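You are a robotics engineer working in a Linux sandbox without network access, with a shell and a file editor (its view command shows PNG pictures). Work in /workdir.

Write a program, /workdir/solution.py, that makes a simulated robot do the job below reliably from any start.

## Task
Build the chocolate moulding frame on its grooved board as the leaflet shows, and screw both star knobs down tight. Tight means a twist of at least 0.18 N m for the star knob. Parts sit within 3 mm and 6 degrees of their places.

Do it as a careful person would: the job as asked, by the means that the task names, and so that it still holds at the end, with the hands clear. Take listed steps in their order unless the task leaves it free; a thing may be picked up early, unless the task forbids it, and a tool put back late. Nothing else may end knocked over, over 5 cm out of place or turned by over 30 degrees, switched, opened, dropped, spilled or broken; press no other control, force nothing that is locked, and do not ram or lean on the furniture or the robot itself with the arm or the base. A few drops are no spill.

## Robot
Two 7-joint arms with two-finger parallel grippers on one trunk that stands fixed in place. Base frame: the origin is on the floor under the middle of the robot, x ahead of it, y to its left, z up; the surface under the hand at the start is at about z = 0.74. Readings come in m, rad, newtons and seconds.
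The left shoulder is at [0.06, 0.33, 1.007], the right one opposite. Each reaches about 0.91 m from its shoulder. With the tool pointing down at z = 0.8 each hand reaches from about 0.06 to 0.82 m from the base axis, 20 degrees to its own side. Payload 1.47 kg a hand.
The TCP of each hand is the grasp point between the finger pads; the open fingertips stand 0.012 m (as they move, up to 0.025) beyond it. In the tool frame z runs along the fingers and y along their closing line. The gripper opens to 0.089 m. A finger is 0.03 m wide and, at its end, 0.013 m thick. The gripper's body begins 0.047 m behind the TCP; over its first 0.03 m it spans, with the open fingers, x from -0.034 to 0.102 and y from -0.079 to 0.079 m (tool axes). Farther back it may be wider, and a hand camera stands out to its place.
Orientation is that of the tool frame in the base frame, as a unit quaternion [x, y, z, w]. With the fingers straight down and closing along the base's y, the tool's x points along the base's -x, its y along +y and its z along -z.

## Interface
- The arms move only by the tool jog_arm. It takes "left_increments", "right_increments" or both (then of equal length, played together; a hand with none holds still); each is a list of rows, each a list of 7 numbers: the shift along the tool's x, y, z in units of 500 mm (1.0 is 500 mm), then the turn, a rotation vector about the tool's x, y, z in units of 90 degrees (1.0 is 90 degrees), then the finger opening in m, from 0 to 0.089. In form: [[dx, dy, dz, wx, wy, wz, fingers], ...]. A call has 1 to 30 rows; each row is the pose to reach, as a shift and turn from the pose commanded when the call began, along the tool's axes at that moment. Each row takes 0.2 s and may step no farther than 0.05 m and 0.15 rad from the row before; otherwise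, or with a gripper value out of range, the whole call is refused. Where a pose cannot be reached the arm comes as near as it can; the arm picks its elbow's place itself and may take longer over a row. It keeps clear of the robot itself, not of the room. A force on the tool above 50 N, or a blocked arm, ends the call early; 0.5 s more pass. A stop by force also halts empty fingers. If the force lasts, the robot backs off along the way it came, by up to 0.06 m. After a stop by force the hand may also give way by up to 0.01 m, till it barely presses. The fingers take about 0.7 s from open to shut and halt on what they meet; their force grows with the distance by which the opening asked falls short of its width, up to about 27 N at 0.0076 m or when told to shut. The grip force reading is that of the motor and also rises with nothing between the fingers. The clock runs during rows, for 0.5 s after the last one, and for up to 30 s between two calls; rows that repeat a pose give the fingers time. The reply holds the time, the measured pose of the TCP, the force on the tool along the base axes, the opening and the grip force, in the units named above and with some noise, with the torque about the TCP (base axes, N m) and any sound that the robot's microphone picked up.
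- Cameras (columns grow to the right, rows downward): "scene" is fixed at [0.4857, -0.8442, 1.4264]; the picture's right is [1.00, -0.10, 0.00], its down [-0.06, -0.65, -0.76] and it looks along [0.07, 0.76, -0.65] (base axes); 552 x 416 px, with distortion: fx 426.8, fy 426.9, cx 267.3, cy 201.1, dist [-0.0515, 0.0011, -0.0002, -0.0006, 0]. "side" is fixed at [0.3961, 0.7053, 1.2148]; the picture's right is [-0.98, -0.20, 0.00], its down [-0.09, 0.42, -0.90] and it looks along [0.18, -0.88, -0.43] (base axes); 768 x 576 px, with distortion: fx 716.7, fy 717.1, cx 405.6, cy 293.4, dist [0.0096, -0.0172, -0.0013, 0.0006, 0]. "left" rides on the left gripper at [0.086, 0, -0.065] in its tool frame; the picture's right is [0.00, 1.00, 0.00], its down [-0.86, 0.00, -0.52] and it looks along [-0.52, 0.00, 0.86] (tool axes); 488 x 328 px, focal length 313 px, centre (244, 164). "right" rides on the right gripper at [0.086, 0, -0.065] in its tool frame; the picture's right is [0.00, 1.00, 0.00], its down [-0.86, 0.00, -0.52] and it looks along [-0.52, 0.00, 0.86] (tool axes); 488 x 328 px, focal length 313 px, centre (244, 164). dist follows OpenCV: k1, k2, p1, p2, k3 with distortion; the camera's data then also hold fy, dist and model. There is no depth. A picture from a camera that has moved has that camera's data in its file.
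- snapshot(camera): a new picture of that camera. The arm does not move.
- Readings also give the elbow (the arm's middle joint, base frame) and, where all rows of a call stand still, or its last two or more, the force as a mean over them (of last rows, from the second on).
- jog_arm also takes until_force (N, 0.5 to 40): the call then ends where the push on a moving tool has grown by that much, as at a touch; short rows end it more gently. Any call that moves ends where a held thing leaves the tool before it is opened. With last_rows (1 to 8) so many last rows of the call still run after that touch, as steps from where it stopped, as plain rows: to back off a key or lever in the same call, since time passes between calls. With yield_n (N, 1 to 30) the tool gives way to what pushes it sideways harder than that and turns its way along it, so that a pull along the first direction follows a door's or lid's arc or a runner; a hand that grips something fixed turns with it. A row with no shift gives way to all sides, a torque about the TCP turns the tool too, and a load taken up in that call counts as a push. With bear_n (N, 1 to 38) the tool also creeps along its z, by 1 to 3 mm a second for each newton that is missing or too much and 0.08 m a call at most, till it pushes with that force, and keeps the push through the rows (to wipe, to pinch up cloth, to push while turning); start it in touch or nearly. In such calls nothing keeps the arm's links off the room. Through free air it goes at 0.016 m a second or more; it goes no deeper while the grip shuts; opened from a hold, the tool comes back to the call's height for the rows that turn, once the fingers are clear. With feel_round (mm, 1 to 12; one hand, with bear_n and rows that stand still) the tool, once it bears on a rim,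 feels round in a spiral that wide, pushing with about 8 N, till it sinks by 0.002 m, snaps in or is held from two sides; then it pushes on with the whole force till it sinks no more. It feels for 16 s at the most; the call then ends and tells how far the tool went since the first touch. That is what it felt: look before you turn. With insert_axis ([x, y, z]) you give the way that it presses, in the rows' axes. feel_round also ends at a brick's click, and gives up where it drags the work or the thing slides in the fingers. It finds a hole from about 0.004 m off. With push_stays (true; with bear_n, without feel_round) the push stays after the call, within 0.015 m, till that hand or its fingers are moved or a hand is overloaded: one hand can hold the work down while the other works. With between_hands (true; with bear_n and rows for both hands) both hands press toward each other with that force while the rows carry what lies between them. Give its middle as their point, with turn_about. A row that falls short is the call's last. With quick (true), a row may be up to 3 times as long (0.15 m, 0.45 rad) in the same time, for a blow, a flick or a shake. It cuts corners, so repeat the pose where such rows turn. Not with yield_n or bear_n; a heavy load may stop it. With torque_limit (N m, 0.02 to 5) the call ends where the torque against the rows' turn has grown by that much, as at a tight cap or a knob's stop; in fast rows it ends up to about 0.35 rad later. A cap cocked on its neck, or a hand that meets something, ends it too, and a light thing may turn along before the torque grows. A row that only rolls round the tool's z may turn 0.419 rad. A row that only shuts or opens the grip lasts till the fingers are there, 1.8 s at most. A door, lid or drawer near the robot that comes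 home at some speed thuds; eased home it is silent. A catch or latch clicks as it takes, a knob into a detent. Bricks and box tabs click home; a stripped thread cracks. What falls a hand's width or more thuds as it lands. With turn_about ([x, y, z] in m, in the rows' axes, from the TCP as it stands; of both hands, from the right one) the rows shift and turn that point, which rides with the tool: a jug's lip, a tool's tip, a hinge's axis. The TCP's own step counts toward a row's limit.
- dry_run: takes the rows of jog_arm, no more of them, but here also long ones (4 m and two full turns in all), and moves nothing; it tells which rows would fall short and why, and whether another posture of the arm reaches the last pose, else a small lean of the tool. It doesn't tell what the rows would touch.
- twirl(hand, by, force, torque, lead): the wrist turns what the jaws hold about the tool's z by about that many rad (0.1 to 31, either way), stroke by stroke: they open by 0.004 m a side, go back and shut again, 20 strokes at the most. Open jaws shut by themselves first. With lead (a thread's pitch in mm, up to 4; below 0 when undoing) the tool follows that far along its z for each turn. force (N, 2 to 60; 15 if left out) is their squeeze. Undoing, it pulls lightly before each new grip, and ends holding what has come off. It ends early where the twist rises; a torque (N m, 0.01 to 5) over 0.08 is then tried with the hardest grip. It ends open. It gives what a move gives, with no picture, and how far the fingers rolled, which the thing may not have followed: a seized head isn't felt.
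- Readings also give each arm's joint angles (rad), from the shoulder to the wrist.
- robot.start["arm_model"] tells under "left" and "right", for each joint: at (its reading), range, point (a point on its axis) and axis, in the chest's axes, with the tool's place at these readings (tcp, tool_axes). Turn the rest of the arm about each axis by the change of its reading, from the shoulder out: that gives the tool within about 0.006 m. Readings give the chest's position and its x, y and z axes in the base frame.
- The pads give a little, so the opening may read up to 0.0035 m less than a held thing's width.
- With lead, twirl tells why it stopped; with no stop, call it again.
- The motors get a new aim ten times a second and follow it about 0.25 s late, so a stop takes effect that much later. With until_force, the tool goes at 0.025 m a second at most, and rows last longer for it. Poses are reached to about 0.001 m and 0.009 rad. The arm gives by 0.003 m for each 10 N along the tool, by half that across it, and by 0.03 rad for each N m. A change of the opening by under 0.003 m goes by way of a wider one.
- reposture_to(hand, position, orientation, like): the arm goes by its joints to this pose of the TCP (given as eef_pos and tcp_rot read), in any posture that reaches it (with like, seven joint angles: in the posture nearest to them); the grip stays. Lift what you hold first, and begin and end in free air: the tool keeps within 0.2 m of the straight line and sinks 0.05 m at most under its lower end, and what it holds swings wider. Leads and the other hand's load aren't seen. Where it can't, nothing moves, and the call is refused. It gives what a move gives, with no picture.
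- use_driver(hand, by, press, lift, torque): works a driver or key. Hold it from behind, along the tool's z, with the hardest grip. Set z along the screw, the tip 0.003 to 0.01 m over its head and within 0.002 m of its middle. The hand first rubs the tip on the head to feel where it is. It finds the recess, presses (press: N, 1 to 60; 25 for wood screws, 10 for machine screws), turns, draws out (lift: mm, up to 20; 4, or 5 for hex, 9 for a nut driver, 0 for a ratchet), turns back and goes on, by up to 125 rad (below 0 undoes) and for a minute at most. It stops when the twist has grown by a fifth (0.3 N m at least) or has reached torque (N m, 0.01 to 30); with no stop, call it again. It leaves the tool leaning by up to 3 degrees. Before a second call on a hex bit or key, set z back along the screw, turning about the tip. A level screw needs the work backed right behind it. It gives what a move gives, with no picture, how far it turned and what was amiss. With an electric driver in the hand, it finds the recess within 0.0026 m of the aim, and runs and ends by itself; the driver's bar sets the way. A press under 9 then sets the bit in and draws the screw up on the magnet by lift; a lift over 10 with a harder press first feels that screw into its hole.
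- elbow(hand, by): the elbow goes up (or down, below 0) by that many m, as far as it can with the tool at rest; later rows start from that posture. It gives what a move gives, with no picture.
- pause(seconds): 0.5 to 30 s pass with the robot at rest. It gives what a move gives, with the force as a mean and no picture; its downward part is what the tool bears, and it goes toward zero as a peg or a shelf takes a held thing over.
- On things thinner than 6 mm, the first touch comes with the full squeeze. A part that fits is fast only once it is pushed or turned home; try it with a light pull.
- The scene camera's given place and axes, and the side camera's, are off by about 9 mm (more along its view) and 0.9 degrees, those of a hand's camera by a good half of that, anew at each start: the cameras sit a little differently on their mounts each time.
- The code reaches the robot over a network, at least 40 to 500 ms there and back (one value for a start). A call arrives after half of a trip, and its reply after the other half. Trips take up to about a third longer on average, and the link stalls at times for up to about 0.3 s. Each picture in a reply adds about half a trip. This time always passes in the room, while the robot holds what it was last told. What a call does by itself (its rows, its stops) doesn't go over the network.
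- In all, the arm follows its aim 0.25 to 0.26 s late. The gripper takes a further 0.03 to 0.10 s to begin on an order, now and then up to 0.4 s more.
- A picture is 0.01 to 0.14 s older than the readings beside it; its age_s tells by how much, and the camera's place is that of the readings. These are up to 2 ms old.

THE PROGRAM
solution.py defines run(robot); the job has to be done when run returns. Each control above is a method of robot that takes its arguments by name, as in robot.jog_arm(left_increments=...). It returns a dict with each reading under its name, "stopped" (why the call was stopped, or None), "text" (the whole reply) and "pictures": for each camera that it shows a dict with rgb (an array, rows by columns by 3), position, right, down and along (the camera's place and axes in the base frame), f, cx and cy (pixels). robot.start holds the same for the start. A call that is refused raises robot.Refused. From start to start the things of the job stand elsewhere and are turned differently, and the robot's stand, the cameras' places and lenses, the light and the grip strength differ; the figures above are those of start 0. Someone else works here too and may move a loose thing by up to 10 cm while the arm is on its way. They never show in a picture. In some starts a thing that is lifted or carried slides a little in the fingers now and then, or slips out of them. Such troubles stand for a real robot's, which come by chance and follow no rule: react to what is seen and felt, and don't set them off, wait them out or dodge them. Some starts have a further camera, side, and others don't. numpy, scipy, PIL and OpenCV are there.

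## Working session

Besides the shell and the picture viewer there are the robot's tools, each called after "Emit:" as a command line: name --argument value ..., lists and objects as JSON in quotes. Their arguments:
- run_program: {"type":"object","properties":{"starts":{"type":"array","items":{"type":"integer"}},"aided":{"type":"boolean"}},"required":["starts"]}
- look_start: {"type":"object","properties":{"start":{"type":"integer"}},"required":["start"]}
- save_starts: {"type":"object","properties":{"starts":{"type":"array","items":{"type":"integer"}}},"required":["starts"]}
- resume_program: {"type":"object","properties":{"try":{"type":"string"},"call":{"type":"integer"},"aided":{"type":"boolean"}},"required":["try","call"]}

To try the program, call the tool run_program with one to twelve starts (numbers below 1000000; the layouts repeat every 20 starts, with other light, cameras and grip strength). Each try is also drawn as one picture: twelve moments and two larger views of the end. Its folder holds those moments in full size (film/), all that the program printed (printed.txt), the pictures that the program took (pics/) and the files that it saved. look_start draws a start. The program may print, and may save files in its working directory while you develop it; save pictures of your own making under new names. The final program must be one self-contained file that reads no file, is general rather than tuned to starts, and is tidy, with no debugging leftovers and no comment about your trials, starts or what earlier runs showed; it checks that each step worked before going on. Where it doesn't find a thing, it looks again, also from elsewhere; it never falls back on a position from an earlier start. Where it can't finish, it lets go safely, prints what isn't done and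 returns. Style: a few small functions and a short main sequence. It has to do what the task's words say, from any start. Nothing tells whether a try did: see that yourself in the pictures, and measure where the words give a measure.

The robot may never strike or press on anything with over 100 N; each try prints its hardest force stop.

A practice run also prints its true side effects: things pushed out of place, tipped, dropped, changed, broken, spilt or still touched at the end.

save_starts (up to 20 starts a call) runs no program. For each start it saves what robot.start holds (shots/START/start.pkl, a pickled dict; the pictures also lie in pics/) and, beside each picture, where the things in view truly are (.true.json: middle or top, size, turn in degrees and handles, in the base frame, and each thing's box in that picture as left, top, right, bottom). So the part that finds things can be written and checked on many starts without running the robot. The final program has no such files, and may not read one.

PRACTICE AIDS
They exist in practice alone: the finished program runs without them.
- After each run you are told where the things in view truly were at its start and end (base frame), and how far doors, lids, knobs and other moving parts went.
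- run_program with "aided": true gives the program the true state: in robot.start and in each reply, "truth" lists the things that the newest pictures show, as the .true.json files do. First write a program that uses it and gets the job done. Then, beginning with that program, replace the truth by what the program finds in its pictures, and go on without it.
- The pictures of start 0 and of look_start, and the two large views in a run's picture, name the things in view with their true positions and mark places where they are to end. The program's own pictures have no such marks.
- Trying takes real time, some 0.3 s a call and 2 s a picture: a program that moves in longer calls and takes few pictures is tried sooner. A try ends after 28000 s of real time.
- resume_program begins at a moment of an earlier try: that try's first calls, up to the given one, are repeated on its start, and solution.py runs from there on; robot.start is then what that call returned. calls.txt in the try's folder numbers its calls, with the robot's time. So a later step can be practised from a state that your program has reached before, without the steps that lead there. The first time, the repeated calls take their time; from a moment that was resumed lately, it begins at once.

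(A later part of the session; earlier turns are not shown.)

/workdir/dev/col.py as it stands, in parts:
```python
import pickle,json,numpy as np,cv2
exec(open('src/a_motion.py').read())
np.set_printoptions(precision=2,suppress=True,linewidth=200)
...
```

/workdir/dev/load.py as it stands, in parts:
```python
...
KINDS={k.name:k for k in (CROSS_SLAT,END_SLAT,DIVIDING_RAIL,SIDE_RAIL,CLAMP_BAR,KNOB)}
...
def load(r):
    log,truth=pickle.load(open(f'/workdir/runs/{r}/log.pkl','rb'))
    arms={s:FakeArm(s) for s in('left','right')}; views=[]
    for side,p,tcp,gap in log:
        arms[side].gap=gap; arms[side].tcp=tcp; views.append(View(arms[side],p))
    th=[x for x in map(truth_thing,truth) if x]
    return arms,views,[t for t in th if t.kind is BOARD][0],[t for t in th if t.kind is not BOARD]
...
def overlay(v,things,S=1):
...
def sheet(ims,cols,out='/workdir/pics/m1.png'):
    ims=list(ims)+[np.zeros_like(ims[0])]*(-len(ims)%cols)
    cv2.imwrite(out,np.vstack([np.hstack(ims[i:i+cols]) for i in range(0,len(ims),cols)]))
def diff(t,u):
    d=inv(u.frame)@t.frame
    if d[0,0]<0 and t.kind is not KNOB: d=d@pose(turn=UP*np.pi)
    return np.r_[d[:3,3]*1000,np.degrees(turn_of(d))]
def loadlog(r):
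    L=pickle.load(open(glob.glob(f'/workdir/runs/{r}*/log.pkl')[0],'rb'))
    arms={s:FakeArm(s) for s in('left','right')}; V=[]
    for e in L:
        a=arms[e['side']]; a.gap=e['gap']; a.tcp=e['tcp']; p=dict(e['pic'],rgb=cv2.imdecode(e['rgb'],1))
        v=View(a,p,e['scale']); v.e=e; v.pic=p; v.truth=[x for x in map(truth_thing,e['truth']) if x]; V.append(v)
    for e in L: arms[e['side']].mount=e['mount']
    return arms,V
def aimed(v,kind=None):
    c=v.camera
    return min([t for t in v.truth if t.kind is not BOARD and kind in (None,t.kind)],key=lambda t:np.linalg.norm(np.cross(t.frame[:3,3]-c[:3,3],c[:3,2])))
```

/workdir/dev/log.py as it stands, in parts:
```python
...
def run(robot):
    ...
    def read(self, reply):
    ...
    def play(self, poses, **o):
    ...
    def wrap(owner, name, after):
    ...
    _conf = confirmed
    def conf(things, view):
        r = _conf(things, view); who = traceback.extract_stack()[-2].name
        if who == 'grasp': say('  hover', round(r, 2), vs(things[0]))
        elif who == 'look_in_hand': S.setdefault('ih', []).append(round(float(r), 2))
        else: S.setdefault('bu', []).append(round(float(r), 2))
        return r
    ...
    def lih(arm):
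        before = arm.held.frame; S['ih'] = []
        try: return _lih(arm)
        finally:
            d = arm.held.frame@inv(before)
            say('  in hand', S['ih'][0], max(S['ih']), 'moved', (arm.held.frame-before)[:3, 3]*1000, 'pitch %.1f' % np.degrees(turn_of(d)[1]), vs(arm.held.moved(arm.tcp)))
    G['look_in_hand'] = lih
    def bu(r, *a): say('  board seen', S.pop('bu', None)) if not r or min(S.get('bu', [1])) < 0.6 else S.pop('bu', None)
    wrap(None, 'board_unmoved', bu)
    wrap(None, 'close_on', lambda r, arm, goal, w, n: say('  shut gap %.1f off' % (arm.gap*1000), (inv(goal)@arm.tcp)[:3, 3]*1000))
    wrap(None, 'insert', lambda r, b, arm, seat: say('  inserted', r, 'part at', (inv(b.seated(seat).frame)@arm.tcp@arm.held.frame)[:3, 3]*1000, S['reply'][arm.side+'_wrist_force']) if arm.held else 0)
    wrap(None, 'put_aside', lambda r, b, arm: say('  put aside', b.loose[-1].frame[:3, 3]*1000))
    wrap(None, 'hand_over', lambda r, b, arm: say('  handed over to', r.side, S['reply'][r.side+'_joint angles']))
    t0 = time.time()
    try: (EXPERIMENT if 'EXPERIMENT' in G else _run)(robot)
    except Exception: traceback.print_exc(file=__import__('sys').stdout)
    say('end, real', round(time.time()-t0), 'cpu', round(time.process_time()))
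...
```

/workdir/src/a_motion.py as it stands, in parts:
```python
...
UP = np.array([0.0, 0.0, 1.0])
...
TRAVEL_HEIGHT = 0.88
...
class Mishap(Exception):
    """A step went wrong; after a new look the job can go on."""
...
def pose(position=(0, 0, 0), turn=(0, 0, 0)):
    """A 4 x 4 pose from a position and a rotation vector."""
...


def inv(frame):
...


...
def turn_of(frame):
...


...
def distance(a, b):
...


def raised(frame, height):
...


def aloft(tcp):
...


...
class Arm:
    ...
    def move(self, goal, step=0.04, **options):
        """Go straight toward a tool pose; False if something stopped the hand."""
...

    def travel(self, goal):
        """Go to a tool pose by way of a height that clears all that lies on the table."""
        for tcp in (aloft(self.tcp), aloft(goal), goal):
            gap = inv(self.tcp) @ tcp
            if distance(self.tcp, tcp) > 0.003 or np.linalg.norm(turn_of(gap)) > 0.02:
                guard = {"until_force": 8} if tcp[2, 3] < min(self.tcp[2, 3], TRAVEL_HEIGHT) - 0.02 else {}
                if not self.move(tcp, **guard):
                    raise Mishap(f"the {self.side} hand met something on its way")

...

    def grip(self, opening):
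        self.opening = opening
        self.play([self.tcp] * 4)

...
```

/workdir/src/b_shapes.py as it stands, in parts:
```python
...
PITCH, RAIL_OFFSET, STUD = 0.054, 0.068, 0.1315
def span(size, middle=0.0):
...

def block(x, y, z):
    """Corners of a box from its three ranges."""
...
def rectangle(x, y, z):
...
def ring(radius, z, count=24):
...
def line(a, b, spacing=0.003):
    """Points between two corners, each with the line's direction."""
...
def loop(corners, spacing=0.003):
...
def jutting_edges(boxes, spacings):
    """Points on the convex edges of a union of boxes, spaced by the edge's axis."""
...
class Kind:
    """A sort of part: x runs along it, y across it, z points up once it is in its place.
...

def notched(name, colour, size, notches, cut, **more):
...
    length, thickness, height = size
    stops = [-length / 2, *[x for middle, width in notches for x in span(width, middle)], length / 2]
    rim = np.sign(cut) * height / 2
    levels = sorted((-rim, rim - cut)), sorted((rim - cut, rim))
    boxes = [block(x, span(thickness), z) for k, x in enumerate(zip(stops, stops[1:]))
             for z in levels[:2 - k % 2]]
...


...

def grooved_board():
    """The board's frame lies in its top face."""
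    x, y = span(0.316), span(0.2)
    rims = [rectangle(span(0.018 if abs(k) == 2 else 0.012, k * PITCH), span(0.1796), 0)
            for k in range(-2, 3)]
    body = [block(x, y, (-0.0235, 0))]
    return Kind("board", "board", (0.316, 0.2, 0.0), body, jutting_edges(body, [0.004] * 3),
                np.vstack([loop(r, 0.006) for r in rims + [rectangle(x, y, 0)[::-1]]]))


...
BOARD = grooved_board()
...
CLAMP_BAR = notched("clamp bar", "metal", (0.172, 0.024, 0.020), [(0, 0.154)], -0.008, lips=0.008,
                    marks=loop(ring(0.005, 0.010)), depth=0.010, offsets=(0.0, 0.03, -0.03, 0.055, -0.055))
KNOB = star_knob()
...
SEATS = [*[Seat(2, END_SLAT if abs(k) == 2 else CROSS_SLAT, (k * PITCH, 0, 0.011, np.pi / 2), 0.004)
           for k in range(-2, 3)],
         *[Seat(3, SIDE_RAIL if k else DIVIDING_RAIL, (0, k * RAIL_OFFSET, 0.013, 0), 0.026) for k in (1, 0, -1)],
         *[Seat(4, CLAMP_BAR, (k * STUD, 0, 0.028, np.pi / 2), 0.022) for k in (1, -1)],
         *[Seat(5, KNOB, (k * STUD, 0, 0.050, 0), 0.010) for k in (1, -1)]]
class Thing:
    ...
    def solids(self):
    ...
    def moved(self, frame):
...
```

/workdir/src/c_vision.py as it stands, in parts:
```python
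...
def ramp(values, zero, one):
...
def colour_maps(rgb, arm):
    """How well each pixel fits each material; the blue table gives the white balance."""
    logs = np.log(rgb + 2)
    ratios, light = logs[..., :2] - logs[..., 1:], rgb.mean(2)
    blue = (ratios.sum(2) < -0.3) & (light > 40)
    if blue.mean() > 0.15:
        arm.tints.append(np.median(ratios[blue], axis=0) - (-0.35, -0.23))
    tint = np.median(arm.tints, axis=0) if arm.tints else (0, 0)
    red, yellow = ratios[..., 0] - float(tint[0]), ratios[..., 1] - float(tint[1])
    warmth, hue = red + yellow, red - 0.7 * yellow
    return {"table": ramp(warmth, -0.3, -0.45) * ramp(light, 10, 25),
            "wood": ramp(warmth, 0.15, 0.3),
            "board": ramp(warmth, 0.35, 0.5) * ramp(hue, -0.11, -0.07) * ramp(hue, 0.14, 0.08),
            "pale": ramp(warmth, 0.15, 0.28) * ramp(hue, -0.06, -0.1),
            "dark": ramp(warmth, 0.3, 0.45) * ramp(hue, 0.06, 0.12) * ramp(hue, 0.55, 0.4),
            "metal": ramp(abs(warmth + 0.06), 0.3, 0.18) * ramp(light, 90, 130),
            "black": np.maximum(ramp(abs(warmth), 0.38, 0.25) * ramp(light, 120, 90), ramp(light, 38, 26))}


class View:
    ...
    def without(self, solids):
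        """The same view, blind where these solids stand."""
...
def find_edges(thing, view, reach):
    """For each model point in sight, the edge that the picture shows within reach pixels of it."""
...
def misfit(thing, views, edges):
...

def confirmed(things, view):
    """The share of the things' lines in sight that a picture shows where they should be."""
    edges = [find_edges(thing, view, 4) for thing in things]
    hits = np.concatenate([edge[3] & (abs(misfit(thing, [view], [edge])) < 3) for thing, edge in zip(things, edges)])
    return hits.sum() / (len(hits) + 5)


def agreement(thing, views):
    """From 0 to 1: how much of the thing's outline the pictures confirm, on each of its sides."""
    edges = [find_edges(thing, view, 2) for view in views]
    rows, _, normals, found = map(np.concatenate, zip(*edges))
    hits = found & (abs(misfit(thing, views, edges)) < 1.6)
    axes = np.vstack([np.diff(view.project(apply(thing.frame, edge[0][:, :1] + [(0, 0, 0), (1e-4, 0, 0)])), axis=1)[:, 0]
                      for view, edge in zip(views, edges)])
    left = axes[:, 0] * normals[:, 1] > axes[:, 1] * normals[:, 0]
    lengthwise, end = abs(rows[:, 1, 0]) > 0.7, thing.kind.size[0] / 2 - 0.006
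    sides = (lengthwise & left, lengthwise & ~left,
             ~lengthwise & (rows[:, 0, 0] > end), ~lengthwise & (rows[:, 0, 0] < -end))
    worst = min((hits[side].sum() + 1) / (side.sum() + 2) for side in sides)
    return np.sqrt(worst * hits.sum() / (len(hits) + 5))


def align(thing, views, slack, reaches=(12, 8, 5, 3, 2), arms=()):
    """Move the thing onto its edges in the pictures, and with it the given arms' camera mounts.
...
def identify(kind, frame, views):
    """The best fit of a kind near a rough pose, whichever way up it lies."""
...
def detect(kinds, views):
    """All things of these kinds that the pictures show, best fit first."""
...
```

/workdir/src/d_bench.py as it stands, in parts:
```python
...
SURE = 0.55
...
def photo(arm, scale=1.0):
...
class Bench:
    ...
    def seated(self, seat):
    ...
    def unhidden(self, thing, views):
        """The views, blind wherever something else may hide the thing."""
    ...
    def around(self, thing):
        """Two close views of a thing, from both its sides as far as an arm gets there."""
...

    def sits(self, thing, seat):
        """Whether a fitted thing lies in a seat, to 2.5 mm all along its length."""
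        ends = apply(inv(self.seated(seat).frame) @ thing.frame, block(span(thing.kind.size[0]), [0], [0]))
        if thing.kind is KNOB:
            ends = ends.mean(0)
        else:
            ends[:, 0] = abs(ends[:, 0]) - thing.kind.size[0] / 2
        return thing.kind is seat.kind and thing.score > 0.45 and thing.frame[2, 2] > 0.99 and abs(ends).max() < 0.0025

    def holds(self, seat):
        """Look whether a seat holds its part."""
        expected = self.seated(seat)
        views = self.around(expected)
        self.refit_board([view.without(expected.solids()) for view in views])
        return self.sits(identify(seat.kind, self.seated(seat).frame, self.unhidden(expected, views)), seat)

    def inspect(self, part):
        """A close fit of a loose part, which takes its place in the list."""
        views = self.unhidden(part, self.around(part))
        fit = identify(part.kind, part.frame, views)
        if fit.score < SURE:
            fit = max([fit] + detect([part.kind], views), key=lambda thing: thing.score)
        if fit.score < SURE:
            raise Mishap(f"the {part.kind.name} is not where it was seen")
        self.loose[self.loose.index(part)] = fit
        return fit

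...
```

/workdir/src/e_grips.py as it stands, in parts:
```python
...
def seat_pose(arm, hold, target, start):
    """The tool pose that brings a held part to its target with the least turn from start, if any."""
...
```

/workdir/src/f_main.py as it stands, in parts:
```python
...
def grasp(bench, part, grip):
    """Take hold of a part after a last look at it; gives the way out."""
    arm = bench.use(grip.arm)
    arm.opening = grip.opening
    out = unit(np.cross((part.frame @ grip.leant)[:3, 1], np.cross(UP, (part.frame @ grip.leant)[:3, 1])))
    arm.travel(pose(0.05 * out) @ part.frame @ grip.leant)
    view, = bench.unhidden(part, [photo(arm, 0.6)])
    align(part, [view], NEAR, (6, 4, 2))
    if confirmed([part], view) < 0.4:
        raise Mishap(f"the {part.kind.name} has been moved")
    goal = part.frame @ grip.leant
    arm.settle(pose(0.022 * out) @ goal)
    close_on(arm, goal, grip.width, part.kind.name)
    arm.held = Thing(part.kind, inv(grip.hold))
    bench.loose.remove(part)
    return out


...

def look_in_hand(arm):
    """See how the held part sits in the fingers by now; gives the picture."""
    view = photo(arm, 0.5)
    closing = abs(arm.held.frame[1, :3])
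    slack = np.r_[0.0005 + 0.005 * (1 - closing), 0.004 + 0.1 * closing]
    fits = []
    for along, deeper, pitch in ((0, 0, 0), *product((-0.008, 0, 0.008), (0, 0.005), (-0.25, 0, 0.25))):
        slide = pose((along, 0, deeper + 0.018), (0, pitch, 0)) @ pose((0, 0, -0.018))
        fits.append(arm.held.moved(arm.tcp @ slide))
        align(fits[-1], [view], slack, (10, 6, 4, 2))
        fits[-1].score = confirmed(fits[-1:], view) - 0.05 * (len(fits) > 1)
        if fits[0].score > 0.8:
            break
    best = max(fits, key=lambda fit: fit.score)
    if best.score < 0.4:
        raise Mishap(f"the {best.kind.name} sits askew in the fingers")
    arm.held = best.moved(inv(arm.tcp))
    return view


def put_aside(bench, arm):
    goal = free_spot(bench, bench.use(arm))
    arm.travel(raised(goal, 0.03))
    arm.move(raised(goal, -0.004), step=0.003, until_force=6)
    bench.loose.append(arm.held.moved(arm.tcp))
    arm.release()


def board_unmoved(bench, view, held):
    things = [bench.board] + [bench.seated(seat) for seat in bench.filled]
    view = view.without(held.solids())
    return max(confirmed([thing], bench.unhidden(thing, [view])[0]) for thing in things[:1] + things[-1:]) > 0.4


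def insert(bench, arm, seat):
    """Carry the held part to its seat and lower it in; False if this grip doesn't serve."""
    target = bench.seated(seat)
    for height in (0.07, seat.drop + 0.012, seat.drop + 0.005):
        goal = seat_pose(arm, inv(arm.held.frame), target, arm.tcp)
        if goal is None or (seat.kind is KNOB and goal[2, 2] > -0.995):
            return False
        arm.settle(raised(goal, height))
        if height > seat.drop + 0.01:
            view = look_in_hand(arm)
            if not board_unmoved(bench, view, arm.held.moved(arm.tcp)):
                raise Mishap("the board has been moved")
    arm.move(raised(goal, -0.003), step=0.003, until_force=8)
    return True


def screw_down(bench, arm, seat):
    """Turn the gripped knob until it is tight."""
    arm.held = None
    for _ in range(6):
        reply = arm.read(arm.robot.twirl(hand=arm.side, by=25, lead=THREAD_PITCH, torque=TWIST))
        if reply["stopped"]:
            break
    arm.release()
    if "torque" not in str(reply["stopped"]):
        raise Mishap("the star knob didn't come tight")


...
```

```bash
cd /workdir && sed -n 28,80p runs/011_start6/moves.txt | cut -c1-200; awk '{for(i=1;i<=NF;i++) if($i=="err" && ($(i+1)>5 || $(i+2)>0.03) && $0 !~ /stopped/) print}' runs/011_start*/moves.txt | cut -c1-200 | head -30
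```

```text
50 l 2 around/look/travel/move [467 258 878] err 0.7 0.005 tw 1.87 st 0.326 [-0.11, 0.04, -0.1, 2.42, 1.02, 1.08, -2.35] [-0.3, -0.1, 0.8] gap 88.9  
52 l 7 around/look/travel/move [479 166 901] err 1.9 0.007 tw 2.07 st 0.384 [0.11, -0.02, 0.21, 2.28, 0.18, 0.83, -1.24] [0.1, -1.4, -0.5] gap 88.9  
54 l 14 advance/grasp/travel/move [446 180 879] err 2.0 0.003 tw 0.50 st 0.360 [0.17, -0.06, 0.2, 2.37, 0.02, 0.83, -2.66] [-0.1, 0.1, -0.5] gap 25.9  
55 l 3 advance/grasp/travel/move [446 177 834] err 0.8 0.003 tw 0.50 st 0.348 [0.17, 0.04, 0.2, 2.42, -0.01, 0.69, -2.63] [-0.3, 0.2, 0.7] gap 25.9 {'until_force': 8} 
57 l 3 grasp/settle/travel/move [445 176 881] err 1.8 0.006 tw 0.50 st 0.362 [0.17, -0.06, 0.21, 2.37, 0.01, 0.84, -2.65] [-0.4, -0.1, 0.1] gap 25.9  
58 l 3 grasp/settle/travel/move [446 178 806] err 0.9 0.004 tw 0.50 st 0.344 [0.17, 0.11, 0.2, 2.43, -0.04, 0.61, -2.61] [-0.4, -0.5, -0.1] gap 25.9 {'until_force': 8} 
59 l 2 build/advance/grasp/settle [447 178 806] err 1.3 0.007 tw 0.50 st 0.343 [0.17, 0.11, 0.2, 2.44, -0.04, 0.6, -2.62] [0.4, -0.1, 0.0] gap 25.9  
60 l 2 build/advance/grasp/settle [445 178 806] err 1.1 0.006 tw 0.50 st 0.344 [0.17, 0.11, 0.2, 2.44, -0.03, 0.61, -2.62] [0.4, -0.2, 0.2] gap 25.9  
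61 l 2 build/advance/grasp/settle [446 178 806] err 0.8 0.003 tw 0.50 st 0.345 [0.17, 0.11, 0.2, 2.43, -0.04, 0.61, -2.62] [-0.1, 0.4, -0.2] gap 25.9  
62 l 2 build/advance/grasp/settle [446 178 807] err 0.5 0.005 tw 0.51 st 0.344 [0.17, 0.11, 0.2, 2.44, -0.04, 0.61, -2.61] [0.1, 1.1, -1.0] gap 25.9  
63 l 2 build/advance/grasp/settle [446 178 807] err 0.4 0.002 tw 0.51 st 0.344 [0.17, 0.11, 0.2, 2.44, -0.04, 0.61, -2.61] [-0.8, -0.7, -0.1] gap 25.9  
64 l 7 grasp/g/close_on/move [446 178 785] err 0.7 0.002 tw 0.50 st 0.341 [0.17, 0.17, 0.2, 2.44, -0.06, 0.54, -2.6] [-0.2, 0.4, -0.4] gap 25.9 {'until_force': 6} 
65 l 4 grasp/g/close_on/grip [446 178 785] err 0.1 0.000 tw 0.50 st 0.341 [0.17, 0.17, 0.2, 2.44, -0.06, 0.54, -2.6] [0.4, 0.1, 0.6] gap 14.0  
66 l 8 build/advance/lift/move [445 178 815] err 1.5 0.000 tw 0.50 st 0.344 [0.16, 0.08, 0.21, 2.44, -0.03, 0.63, -2.62] [-0.2, -0.5, -0.3] gap 14.0 {'until_force': 15} 
67 l 3 insert/settle/travel/move [445 177 880] err 0.8 0.000 tw 0.50 st 0.360 [0.16, -0.06, 0.21, 2.37, 0.02, 0.83, -2.65] [0.6, 1.1, -0.4] gap 14.0  
68 l 11 insert/settle/travel/move [ 454 -211  876] err 4.0 0.005 tw 0.99 st 0.604 [0.72, 0.82, 0.37, 1.15, -0.29, 1.22, -2.02] [0.4, 0.3, -1.2] gap 14.0  
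69 l 2 insert/settle/travel/move [ 456 -210  872] err 1.4 0.005 tw 0.99 st 0.604 [0.72, 0.83, 0.37, 1.15, -0.29, 1.22, -2.01] [-0.6, 0.1, -0.9] gap 14.0  
70 l 2 advance/g/insert/settle [ 456 -209  872] err 1.0 0.003 tw 0.99 st 0.603 [0.71, 0.83, 0.37, 1.16, -0.29, 1.21, -2.01] [-0.4, 0.7, 0.2] gap 14.0  
71 l 2 advance/g/insert/settle [ 456 -210  872] err 0.9 0.008 tw 0.99 st 0.604 [0.72, 0.83, 0.37, 1.15, -0.29, 1.21, -2.01] [0.6, 1.2, -0.4] gap 14.0  
72 l 2 advance/g/insert/settle [ 455 -209  872] err 1.4 0.006 tw 0.99 st 0.603 [0.71, 0.82, 0.37, 1.16, -0.29, 1.21, -2.02] [-0.5, -0.1, -1.0] gap 14.0  
73 l 2 advance/g/insert/settle [ 455 -209  872] err 0.8 0.002 tw 0.99 st 0.603 [0.71, 0.82, 0.37, 1.16, -0.29, 1.21, -2.02] [0.7, -0.6, -0.1] gap 14.0  
74 l 2 advance/g/insert/settle [ 455 -209  871] err 0.9 0.010 tw 0.99 st 0.602 [0.72, 0.82, 0.37, 1.16, -0.29, 1.21, -2.0] [-0.1, -0.7, 0.1] gap 14.0  
76 l 2 insert/settle/travel/move [ 455 -209  880] err 0.6 0.000 tw 0.99 st 0.604 [0.72, 0.82, 0.37, 1.14, -0.29, 1.23, -2.01] [0.1, 0.8, -0.6] gap 14.0  
77 l 2 insert/settle/travel/move [ 455 -209  880] err 0.6 0.008 tw 0.99 st 0.606 [0.71, 0.83, 0.38, 1.13, -0.27, 1.24, -2.03] [-0.9, -0.5, 0.2] gap 14.0  
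78 l 3 insert/settle/travel/move [ 456 -210  820] err 2.0 0.001 tw 0.99 st 0.600 [0.71, 0.9, 0.37, 1.18, -0.3, 1.13, -2.02] [0.0, -0.5, -0.4] gap 14.0 {'until_force': 8} 
79 l 2 advance/g/insert/settle [ 455 -209  818] err 0.7 0.000 tw 0.99 st 0.599 [0.7, 0.9, 0.37, 1.19, -0.3, 1.12, -2.02] [-0.2, 0.3, -0.6] gap 14.0  
81 l 3 insert/settle/travel/move [ 454 -209  878] err 2.2 0.002 tw 0.99 st 0.607 [0.71, 0.84, 0.39, 1.12, -0.28, 1.25, -2.03] [0.5, -0.7, -1.2] gap 14.0  
82 l 3 insert/settle/travel/move [ 456 -209  812] err 1.1 0.007 tw 0.98 st 0.598 [0.7, 0.91, 0.37, 1.19, -0.31, 1.11, -2.01] [-0.1, 0.6, -1.0] gap 14.0 {'until_force': 8} 
83 l 2 advance/g/insert/settle [ 456 -209  812] err 0.8 0.009 tw 0.99 st 0.596 [0.71, 0.9, 0.37, 1.21, -0.32, 1.09, -2.0] [0.6, 0.1, -0.4] gap 14.0  
84 l 2 advance/g/insert/settle [ 455 -210  810] err 1.1 0.004 tw 0.99 st 0.596 [0.7, 0.9, 0.37, 1.21, -0.31, 1.09, -2.0] [-0.4, 0.5, -0.2] gap 14.0  
85 l 2 advance/g/insert/settle [ 455 -210  812] err 1.0 0.002 tw 0.99 st 0.596 [0.7, 0.9, 0.37, 1.21, -0.31, 1.09, -2.0] [1.0, 0.4, -0.2] gap 14.0  
86 l 2 advance/g/insert/settle [ 456 -209  811] err 1.0 0.002 tw 0.99 st 0.596 [0.7, 0.9, 0.37, 1.21, -0.31, 1.09, -2.0] [-0.1, -1.0, -0.5] gap 14.0  
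87 l 2 advance/g/insert/settle [ 456 -210  810] err 1.3 0.008 tw 0.99 st 0.599 [0.71, 0.91, 0.37, 1.18, -0.31, 1.11, -2.0] [-0.1, -0.3, -0.4] gap 14.0  
88 l 5 advance/g/insert/move [ 455 -210  802] err 2.7 0.007 tw 0.98 st 0.595 [0.7, 0.91, 0.37, 1.21, -0.32, 1.07, -2.0] [0.1, 0.1, 2.4] gap 14.0 {'until_force': 8} 
89 l 4 build/advance/release/grip [ 455 -210  802] err 0.1 0.004 tw 0.99 st 0.595 [0.7, 0.91, 0.37, 1.21, -0.32, 1.07, -2.0] [0.4, 0.4, -0.2] gap 23.4  
90 l 7 build/advance/release/move [ 454 -210  846] err 1.3 0.002 tw 0.99 st 0.599 [0.7, 0.86, 0.38, 1.18, -0.3, 1.16, -2.01] [-0.3, 0.4, -0.1] gap 23.4  
91 l 2 look/use/travel/move [ 455 -210  879] err 0.9 0.003 tw 0.99 st 0.605 [0.7, 0.83, 0.39, 1.13, -0.29, 1.24, -2.02] [-0.4, -0.2, -0.4] gap 23.4  
92 l 19 look/use/travel/move [ 362  450 1052] err 2.6 0.002 tw 2.02 st 0.383 [-0.17, -0.54, -0.16, 2.29, -0.08, 1.39, -1.03] [-0.4, 0.0, -0.2] gap 23.4  
93 r 14 around/look/travel/move [ 488 -286  894] err 1.1 0.005 tw -1.62 st 0.392 [-0.33, 0.17, 0.06, 2.19, 0.83, 1.26, -2.36] [-0.2, -0.4, 0.5] gap 88.6  
95 r 7 around/look/travel/move [ 485 -192  918] err 0.7 0.006 tw -1.84 st 0.395 [-0.06, -0.04, 0.31, 2.24, 0.19, 0.92, -1.48] [-0.6, 0.5, -0.1] gap 88.6  
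97 r 9 look/use/travel/move [ 360 -451 1050] err 1.4 0.008 tw -2.01 st 0.382 [-0.43, -0.53, 0.03, 2.29, 0.02, 1.38, -1.16] [0.3, 0.3, 0.3] gap 88.6  
98 l 13 around/look/travel/move [469 218 879] err 3.1 0.005 tw 1.96 st 0.320 [0.28, 0.03, -0.38, 2.43, 1.08, 1.02, -2.3] [-0.3, 0.2, 0.9] gap 88.9  
99 l 2 around/look/travel/move [472 219 878] err 1.1 0.004 tw 1.95 st 0.322 [0.28, 0.04, -0.38, 2.42, 1.09, 1.02, -2.31] [-0.3, 0.0, 0.0] gap 88.9  
101 l 7 around/look/travel/move [483 127 901] err 0.8 0.002 tw 2.14 st 0.398 [0.5, 0.03, -0.1, 2.23, 0.18, 0.82, -1.16] [0.2, -0.2, 0.3] gap 88.9  
103 l 14 advance/grasp/travel/move [451 140 880] err 2.1 0.005 tw 0.58 st 0.379 [0.5, 0.0, -0.04, 2.3, -0.0, 0.84, -2.56] [0.4, -0.9, 0.3] gap 20.9  
104 l 3 advance/grasp/travel/move [451 140 833] err 1.5 0.005 tw 0.58 st 0.366 [0.49, 0.1, -0.04, 2.35, 0.01, 0.69, -2.57] [-1.2, 0.1, 0.3] gap 20.9 {'until_force': 8} 
106 l 3 grasp/settle/travel/move [452 138 880] err 2.0 0.002 tw 0.58 st 0.380 [0.49, 0.01, -0.03, 2.3, 0.01, 0.83, -2.57] [1.2, 0.2, -0.1] gap 20.9  
107 l 3 grasp/settle/travel/move [450 139 805] err 1.5 0.006 tw 0.58 st 0.360 [0.48, 0.16, -0.02, 2.37, 0.0, 0.6, -2.56] [-0.3, -0.1, -0.5] gap 20.9 {'until_force': 8} 
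108 l 2 build/advance/grasp/settle [452 137 805] err 1.2 0.006 tw 0.58 st 0.364 [0.48, 0.17, -0.02, 2.36, 0.0, 0.62, -2.56] [-0.3, 0.0, 0.1] gap 20.9  
109 l 2 build/advance/grasp/settle [451 138 805] err 0.9 0.003 tw 0.58 st 0.363 [0.48, 0.16, -0.02, 2.36, 0.0, 0.62, -2.56] [0.8, 1.0, 0.1] gap 20.9  
110 l 2 build/advance/grasp/settle [451 138 805] err 0.3 0.003 tw 0.58 st 0.363 [0.48, 0.16, -0.02, 2.36, 0.0, 0.62, -2.56] [0.7, -0.9, 0.5] gap 20.9  
111 l 2 build/advance/grasp/settle [451 139 805] err 0.6 0.010 tw 0.59 st 0.361 [0.48, 0.16, -0.02, 2.37, 0.01, 0.61, -2.56] [0.4, -0.4, -0.5] gap 20.9  
112 l 2 build/advance/grasp/settle [452 138 806] err 1.1 0.006 tw 0.58 st 0.362 [0.48, 0.16, -0.02, 2.37, 0.01, 0.61, -2.57] [-0.3, -0.5, -0.1] gap 20.9  
15 l 11 look/use/travel/move [ 364  451 1046] err 5.9 0.006 tw 2.02 st 0.380 [0.27, -0.61, -0.49, 2.29, -0.28, 1.41, -0.84] [-0.1, -0.1, 0.9] gap 88.9  
```

```bash
cd /workdir && python3 - <<'E'
s=open('src/a_motion.py').read()
a=s.index("    def travel"); b=s.index("    def grip(")
s=s[:a]+'''    def off(self, goal):
        """How far the tool is from a pose: shift in the base frame, and angle."""
        return goal[:3, 3] - self.tcp[:3, 3], np.linalg.norm(turn_of(inv(self.tcp) @ goal))

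    def travel(self, goal):
        """Go to a tool pose, if it is far by way of a height that clears all that lies on the table."""
        shift, angle = self.off(goal)
        far = np.linalg.norm(shift[:2]) > 0.02 or angle > 0.1
        for tcp in [aloft(self.tcp), aloft(goal)] * int(far) + [goal]:
            shift, angle = self.off(tcp)
            if np.linalg.norm(shift) > 0.005 or angle > 0.02:
                guard = {"until_force": 8} if tcp[2, 3] < TRAVEL_HEIGHT - 0.01 else {}
                if not self.move(tcp, **guard):
                    raise Mishap(f"the {self.side} hand met something on its way")

    def settle(self, goal):
        """Travel to a tool pose and trim the hand, or the middle of what it holds, onto it."""
        self.travel(goal)
        middle = pose(self.held.frame[:3, 3]) if self.held else np.eye(4)
        for _ in range(4):
            error = inv(self.tcp @ middle) @ goal @ middle
            if np.linalg.norm(error[:3, 3] * (1, 1, 0.3)) < 0.0007 and np.linalg.norm(turn_of(error)) < 0.008:
                break
            trim = middle @ pose(0.6 * error[:3, 3], 0.6 * turn_of(error)) @ inv(middle)
            if np.linalg.norm(trim[:3, 3]) > 0.01 or np.linalg.norm(turn_of(trim)) > 0.05:
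                raise Mishap(f"the {self.side} arm fell short")
            self.play([self.tcp @ trim] * 2)

'''+s[b:]
open('src/a_motion.py','w').write(s)

s=open('src/b_shapes.py').read()
a=s.index("def notched"); b=s.index("def grooved_board")
s=s[:a]+'''def face_rim(x, y, z):
    """Marks round a top face, close together across the part."""
    corners = rectangle(x, y, z)[::-1]
    return np.vstack([line(corners[k], corners[k - 3], 0.001 if k % 2 else 0.004) for k in range(4)])


def notched(name, colour, size, notches, cut, **more):
    """A bar with notches (middle, width) cut into its top, or from below if cut is negative."""
    length, thickness, height = size
    stops = [-length / 2, *[x for middle, width in notches for x in span(width, middle)], length / 2]
    rim = np.sign(cut) * height / 2
    levels = sorted((-rim, rim - cut)), sorted((rim - cut, rim))
    boxes = [block(x, span(thickness), z) for k, x in enumerate(zip(stops, stops[1:]))
             for z in levels[:2 - k % 2]]
    return Kind(name, colour, size, boxes, jutting_edges(boxes, (0.004, 0.0015, 0.002)), **more)


def slat(name, colour, thickness):
    notches = [(-RAIL_OFFSET, 0.0152), (0, 0.0092), (RAIL_OFFSET, 0.0152)]
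    stops = [-0.088, *[x for middle, width in notches for x in span(width + 0.0018, middle)], 0.088]
    marks = np.vstack([face_rim(x, span(thickness), 0.015) for x in np.reshape(stops, (-1, 2))])
    return notched(name, colour, (0.176, thickness, 0.030), notches, 0.0137, marks=marks,
                   depth=0.018, offsets=(0.03, -0.03, 0.055, -0.055))


def rail(name, colour, length, thickness):
    notches = [(k * PITCH, 0.0152 if abs(k) == 2 else 0.0092) for k in range(-2, 3)]
    marks = face_rim(span(length), span(thickness), 0.013)
    return notched(name, colour, (length, thickness, 0.026), notches, -0.0137, marks=marks,
                   depth=0.014, offsets=(0.08, 0.027, -0.027, -0.08))


'''+s[b:]
s=s.replace("marks=loop(ring(0.005, 0.010))","marks=loop(ring(0.005, 0.010), 0.001)")
open('src/b_shapes.py','w').write(s)

s=open('src/c_vision.py').read()
s=s.replace('''    red, yellow = ratios[..., 0] - float(tint[0]), ratios[..., 1] - float(tint[1])
    warmth, hue = red + yellow, red - 0.7 * yellow
''','''    unbleached = ramp(light, 255, 170)
    red, yellow = (ratios[..., k] - float(tint[k]) * unbleached for k in range(2))
    warmth, hue = red + yellow, red - 0.7 * yellow
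    pale = ramp(yellow, 0.09, 0.17) * ramp(hue, -0.05, -0.09)
''')
s=s.replace('''"pale": ramp(warmth, 0.15, 0.28) * ramp(hue, -0.06, -0.1),''','''"pale": pale,''')
s=s.replace('''ramp(light, 90, 130),''','''ramp(light, 90, 130) * (1 - pale),''')
a=s.index("def confirmed"); b=s.index("def agreement")
s=s[:a]+'''def confirmed(pairs, tolerance=1.6):
    """For pairs of thing and view: the share of lines, upright or level in the picture, found in their places."""
    hits, upright = [], []
    for thing, view in pairs:
        edge = find_edges(thing, view, int(tolerance) + 1)
        hits.append(edge[3] & (abs(misfit(thing, [view], [edge])) < tolerance))
        upright.append(abs(edge[2][:, 0]) > 0.7)
    hits, upright = np.concatenate(hits), np.concatenate(upright)
    return np.sqrt(np.prod([(hits[group].sum() + 1) / (group.sum() + 2) for group in (upright, ~upright)]))


'''+s[b:]
open('src/c_vision.py','w').write(s)

s=open('src/d_bench.py').read()
s=s.replace('''        views = self.unhidden(part, self.around(part))
        fit = identify(part.kind, part.frame, views)
        if fit.score < SURE:
            fit = max([fit] + detect([part.kind], views), key=lambda thing: thing.score)
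''','''        fit = identify(part.kind, part.frame, self.unhidden(part, self.around(part)))
''')
a=s.index("    def sits"); b=s.index("    def holds")
s=s[:a]+'''    def sits(self, thing, seat):
        """Whether a fitted thing lies in a seat, well within what the job allows."""
        offset = inv(self.seated(seat).frame) @ thing.frame
        rise = offset[2, 3] + abs(offset[2, 0]) * thing.kind.size[0] / 2
        return (thing.kind is seat.kind and thing.score > 0.45 and offset[2, 2] > 0.995 and -0.004 < rise < 0.0028
                and np.linalg.norm(offset[:2, 3]) < 0.0028 and (seat.kind is KNOB or abs(offset[1, 0]) < 0.07))

    def unmoved(self, view):
        """Whether a picture shows the board and its parts where they were."""
        things = [self.board] + [self.seated(seat) for seat in self.filled]
        return confirmed([(thing, *self.unhidden(thing, [view])) for thing in things], 3) > 0.45

'''+s[b:]
open('src/d_bench.py','w').write(s)

s=open('src/f_main.py').read()
s=s.replace("if confirmed([part], view) < 0.4:","if confirmed([(part, view)]) < 0.45:")
a=s.index("def look_in_hand"); b=s.index("def put_aside")
s=s[:a]+'''def fit_in_hand(held, tcp, view):
    """Where a picture shows the held part: as it was unless a slide between the pads fits clearly better."""
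    closing = abs(held.frame[1, :3])
    slack = np.r_[0.0005 + 0.005 * (1 - closing), 0.004 + 0.08 * closing]
    best = held.moved(tcp)
    align(best, [view], np.minimum(slack, [0.001] * 3 + [0.005] * 3), (6, 4, 2))
    best.score = confirmed([(best, view)]) + 0.08
    for along, deeper, pitch in product((0, -0.008, 0.008), (0, 0.005), (0, -0.2, 0.2)):
        if best.score < 0.95:
            fit = held.moved(tcp @ pose((along, 0, deeper + 0.018), (0, pitch, 0)) @ pose(-UP * 0.018))
            align(fit, [view], slack, (10, 6, 4, 2))
            fit.score = confirmed([(fit, view)]) - 0.3 * np.linalg.norm(turn_of(inv(fit.frame) @ tcp @ held.frame))
            best = max(best, fit, key=lambda thing: thing.score)
    return best


def look_in_hand(arm):
    """See how the held part sits in the fingers by now; gives the picture without the part."""
    view = photo(arm, 0.5)
    part = fit_in_hand(arm.held, arm.tcp, view)
    if part.score < 0.45:
        raise Mishap(f"the {part.kind.name} sits askew in the fingers")
    arm.held = part.moved(inv(arm.tcp))
    return view.without(part.solids())


'''+s[b:]
a=s.index("def board_unmoved"); b=s.index("def screw_down")
s=s[:a]+'''def insert(bench, arm, seat):
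    """Carry the held part to its seat and lower it in; False if this grip doesn't serve."""
    for height, last in ((0.075, False), (seat.drop + 0.01, False), (seat.drop + 0.007, True)):
        goal = seat_pose(arm, inv(arm.held.frame), bench.seated(seat), arm.tcp)
        if goal is None or (seat.kind is KNOB and goal[2, 2] > -0.995):
            return False
        if last:
            arm.settle(raised(goal, height))
        else:
            arm.travel(raised(goal, height))
            if not bench.unmoved(look_in_hand(arm)):
                raise Mishap("the board has been moved")
    arm.move(raised(goal, -0.003), step=0.003, until_force=8)
    return True


'''+s[b:]
open('src/f_main.py','w').write(s)

s=open('dev/log.py').read()
s=s.replace('''    def conf(things, view):
        r = _conf(things, view); who''','''    def conf(pairs, *a):
        r = _conf(pairs, *a); things = pairs[0]; who''').replace("who == 'look_in_hand'","who == 'fit_in_hand'")
s=s.replace("wrap(None, 'board_unmoved', bu)","wrap(Bench, 'unmoved', bu)").replace("< 0.6 else","< 0.7 else")
open('dev/log.py','w').write(s)
E
cat > dev/t9.py <<'E'
# replay in-hand fits, board checks and inspections from logs against the truth
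exec(open('dev/load.py').read())
def nearest(v,u): return min([t for t in v.truth if t.kind is u.kind],key=lambda t:distance(t.frame,u.frame),default=None)
for r in sys.argv[2:]:
    arms,V=loadlog(r); print(r); ims=[]
    class B(Bench):
        def __init__(s,v):
            s.board=[t for t in v.truth if t.kind is BOARD]; s.board=s.board[0] if s.board else None; s.loose=[]; s.filled=[]
            if s.board:
                if s.board.frame[1,0]<0: s.board.frame=s.board.frame@BOARD.turns[1]
                s.filled=[q for q in SEATS if any(t.kind is q.kind and distance(t.frame,s.seated(q).frame)<0.004 for t in v.truth)]
    prev=None
    for i,v in enumerate(V):
        why=v.e['why']
        if v.e['held'] and 'h' in sys.argv[1]:
            h=Thing(KINDS[v.e['held'][0]],v.e['held'][1])
            if V[i-1].e['held']: h=prev
            f=fit_in_hand(h,v.e['tcp'],v); prev=f.moved(inv(v.e['tcp'])); t=nearest(v,f); b=B(v)
            vv=v.without(f.solids()); things=[b.board]+[b.seated(q) for q in b.filled]
            c=lambda M:round(float(confirmed([(x.moved(M),*b.unhidden(x,[vv])) for x in things],3)),2)
            print(i,f.kind.name,round(f.score,2),'moved',(prev.frame-h.frame)[:3,3]*1000,'%.1f'%np.degrees(turn_of(prev.frame@inv(h.frame))[1]),'err',((f.frame[:3,3]-t.frame[:3,3])@f.frame[:3,:3])*1000 if t else '','board',c(np.eye(4)),[c(pose(d)) for d in((.02,0,0),(0,.054,0),(.04,.03,0))])
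            ims.append(overlay(v,[f],2))
        elif 'around' in why and 'i' in sys.argv[1] and not getattr(v,'used',0) and i+1<len(V):
            V[i+1].used=1; t=aimed(v); b=B(v); b.loose=[x for x in v.truth if x.kind is not BOARD]; b.filled=[]
            vs=b.unhidden(t,V[i:i+2]); u=identify(t.kind,t.frame@pose((.001,-.001,0.001)),vs)
            print(i,why[-3],t.kind.name,round(u.score,2),diff(u,t))
    if ims: sheet(ims[::2],4)
E
export OMP_NUM_THREADS=1 OPENBLAS_NUM_THREADS=1; python3 dev/t9.py hi 011_start0 011_start6
```

```text
011_start0
20 inspect end slat 0.73 [-0.09 -0.03 -1.1  -0.36  0.06 -0.41]
23 end slat 0.96 moved [0.31 0.2  0.09] -0.1 err [ 0.46 -0.18 -0.29] board 0.98 [0.24, 0.79, 0.1]
24 end slat 0.95 moved [ 0.08  0.08 -0.22] -0.0 err [ 0.44 -0.21 -0.91] board 0.74 [0.66, 0.58, 0.09]
25 holds end slat 0.75 [-0.18 -0.35 -0.81 -0.42  0.07 -0.02]
27 inspect cross slat 0.58 [-0.61 -0.08 -0.26 -0.45  0.02 -0.37]
30 cross slat 1.0 moved [0.97 0.07 0.44] -0.1 err [-0.44 -0.11 -1.  ] board 0.97 [0.17, 0.63, 0.06]
31 cross slat 1.02 moved [ 0.17 -0.09 -0.  ] -0.0 err [-0.01 -0.27 -1.1 ] board 0.92 [0.27, 0.57, 0.04]
32 holds cross slat 0.78 [ 0.35 -0.66 -0.7  -2.41 -0.08  0.08]
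34 inspect cross slat 0.54 [ 0.03 -0.59  0.42 -1.34  0.28  0.17]
48 holds end slat 0.82 [-0.09 -0.47 -0.86 -0.65  0.08 -0.07]
50 holds cross slat 0.76 [ 0.68 -0.57 -0.83 -2.19 -0.11  0.03]
52 inspect cross slat 0.49 [-0.67  0.2  -0.09 -0.63 -0.06 -0.32]
66 holds end slat 0.79 [ 0.21 -0.37 -0.82 -0.03  0.01 -0.02]
68 holds cross slat 0.77 [ 0.54 -0.79 -1.41 -2.36 -0.18  0.04]
70 inspect cross slat 0.58 [-0.66  0.49 -0.16 -0.31 -0.09 -0.34]
011_start6
20 inspect end slat 0.85 [ 0.04 -0.21  0.16  0.19  0.1   0.13]
23 end slat 0.97 moved [ 0.2  -0.1   0.87] -0.2 err [-0.5   0.09  0.02] board 0.91 [0.21, 0.64, 0.13]
24 end slat 0.94 moved [ 0.01 -0.05  0.23] -0.1 err [-0.34 -0.06 -0.75] board 0.98 [0.23, 0.11, 0.11]
25 holds end slat 0.79 [-0.   -0.74 -1.53 -0.62 -0.15 -0.26]
27 inspect cross slat 0.9 [-0.02  0.11 -0.73  0.05 -0.05  0.21]
30 cross slat 0.97 moved [ 0.26 -0.05  0.4 ] -0.1 err [ 0.19 -0.46 -0.82] board 0.95 [0.24, 0.54, 0.05]
31 cross slat 0.99 moved [-0.06 -0.04  0.17] -0.0 err [ 0.42 -0.1  -1.25] board 0.94 [0.27, 0.11, 0.07]
32 holds cross slat 0.73 [ 0.02  0.3  -0.53 -0.23  0.08 -0.02]
34 inspect cross slat 0.88 [-0.12  0.29  0.02 -0.04  0.1   0.21]
37 cross slat 0.97 moved [-0.3   0.06 -0.14] 0.0 err [ 0.33  0.2  -0.77] board 0.95 [0.29, 0.54, 0.05]
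38 cross slat 0.98 moved [-0.08 -0.05  0.02] 0.0 err [-0.09 -0.26  0.1 ] board 0.76 [0.47, 0.14, 0.03]
39 holds cross slat 0.72 [-0.29 -0.36 -0.36 -2.37 -0.1  -0.06]
41 inspect cross slat 0.89 [-0.45  0.52 -0.75  0.15  0.05  0.28]
44 cross slat 0.96 moved [ 0.39 -0.09 -0.05] 0.0 err [-0.46  0.45 -0.65] board 0.97 [0.35, 0.35, 0.07]
45 cross slat 0.99 moved [0.26 0.07 0.02] 0.0 err [-0.21  0.18 -1.29] board 0.75 [0.38, 0.11, 0.05]
46 holds cross slat 0.72 [-0.43 -0.81 -0.96 -2.83  0.1  -0.22]
48 inspect end slat 0.94 [-0.5  -0.17  0.42  0.1  -0.04  0.4 ]
51 end slat 0.97 moved [ 0.07 -0.05  0.73] -0.1 err [-0.25 -0.55 -0.03] board 0.93 [0.35, 0.09, 0.04]
52 end slat 0.95 moved [-0.08  0.03  0.43] -0.0 err [ 0.12 -0.11 -0.14] board 0.93 [0.39, 0.03, 0.06]
53 holds end slat 0.77 [-0.47  0.09 -0.01 -0.21  0.03 -0.03]
55 inspect side rail 0.84 [ 0.03  0.39 -0.26  0.46  0.09  0.33]
58 side rail 0.97 moved [-0.43  0.09 -0.09] 0.0 err [ 0.76 -0.02 -0.73] board 0.95 [0.32, 0.6, 0.06]
59 side rail 0.89 moved [-0.71  0.03  0.76] -2.6 err [ 1.26  0.2  -7.26] board 0.95 [0.29, 0.32, 0.03]
60 holds side rail 0.8 [ 0.53 -0.34 -0.57 -0.39  0.04 -0.13]
62 inspect dividing rail 0.83 [-0.17  0.27  0.02 -0.1   0.06  0.34]
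65 dividing rail 0.97 moved [-0.23  0.08 -0.08] 0.0 err [ 0.63 -0.35  1.01] board 0.96 [0.1, 0.4, 0.02]
66 dividing rail 1.03 moved [ 0.2  -0.04  0.09] -0.0 err [0.26 0.29 0.64] board 0.96 [0.13, 0.31, 0.01]
67 holds dividing rail 0.72 [-0.8   0.14 -0.33  0.19 -0.15 -0.16]
69 inspect side rail 0.78 [ 0.03  0.23 -0.22  0.59  0.08  0.35]
72 side rail 0.97 moved [ 0.    0.09 -0.01] 0.0 err [-0.19  0.06  0.43] board 0.9 [0.1, 0.08, 0.02]
73 side rail 0.64 moved [ 0.23 -0.03  0.2 ] -0.0 err [-0.72 -0.4  -5.37] board 0.91 [0.12, 0.04, 0.01]
74 holds side rail 0.82 [-0.11 -0.72 -0.93  0.39 -0.05 -0.19]
76 inspect clamp bar 0.94 [-0.02  0.19 -0.5  -0.15  0.1   0.18]
91 holds side rail 0.77 [-0.13 -0.73 -0.23 -0.64 -0.06 -0.16]
93 holds cross slat 0.4 [-0.97 -0.3   0.19 -1.78 -0.31 -0.1 ]
95 holds side rail 0.78 [-0.22 -0.54 -0.73 -0.03 -0.05 -0.18]
97 inspect clamp bar 0.95 [ 0.41  0.19 -0.34  1.31  0.05 -0.19]
100 clamp bar 0.97 moved [-0.4  -0.07 -0.78] 0.0 err [ 0.35 -0.02  0.08] board 0.86 [0.21, 0.06, 0.01]
101 clamp bar 0.99 moved [-0.1  -0.06 -0.33] 0.0 err [ 0.32 -0.58  0.22] board 0.82 [0.15, 0.04, 0.04]
102 holds clamp bar 0.86 [-0.01 -0.38 -0.06  0.69 -0.04 -0.18]
104 inspect clamp bar 0.94 [-0.31 -0.31  0.02 -1.3   0.04 -0.38]
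107 clamp bar 1.04 moved [-1.46  0.01 -0.36] 0.0 err [ 0.12 -0.63 -0.64] board 0.81 [0.28, 0.18, 0.01]
120 holds clamp bar 0.85 [ 0.24 -0.24 -0.3   0.5  -0.06 -0.17]
122 inspect clamp bar 0.94 [ 0.1  -0.23  0.12 -0.19  0.12 -0.35]
125 clamp bar 1.04 moved [-1.26  0.1  -0.38] -0.0 err [0.27 0.37 0.58] board 0.78 [0.26, 0.15, 0.01]
138 holds clamp bar 0.85 [ 0.06 -0.33 -0.39 -0.02 -0.04 -0.18]
140 inspect clamp bar 0.94 [ 0.17 -0.65 -0.58 -0.36  0.17 -0.15]
143 clamp bar 0.97 moved [ 0.03 -0.06  0.05] -0.0 err [-1.03 -0.08 -0.16] board 0.78 [0.2, 0.22, 0.01]
```

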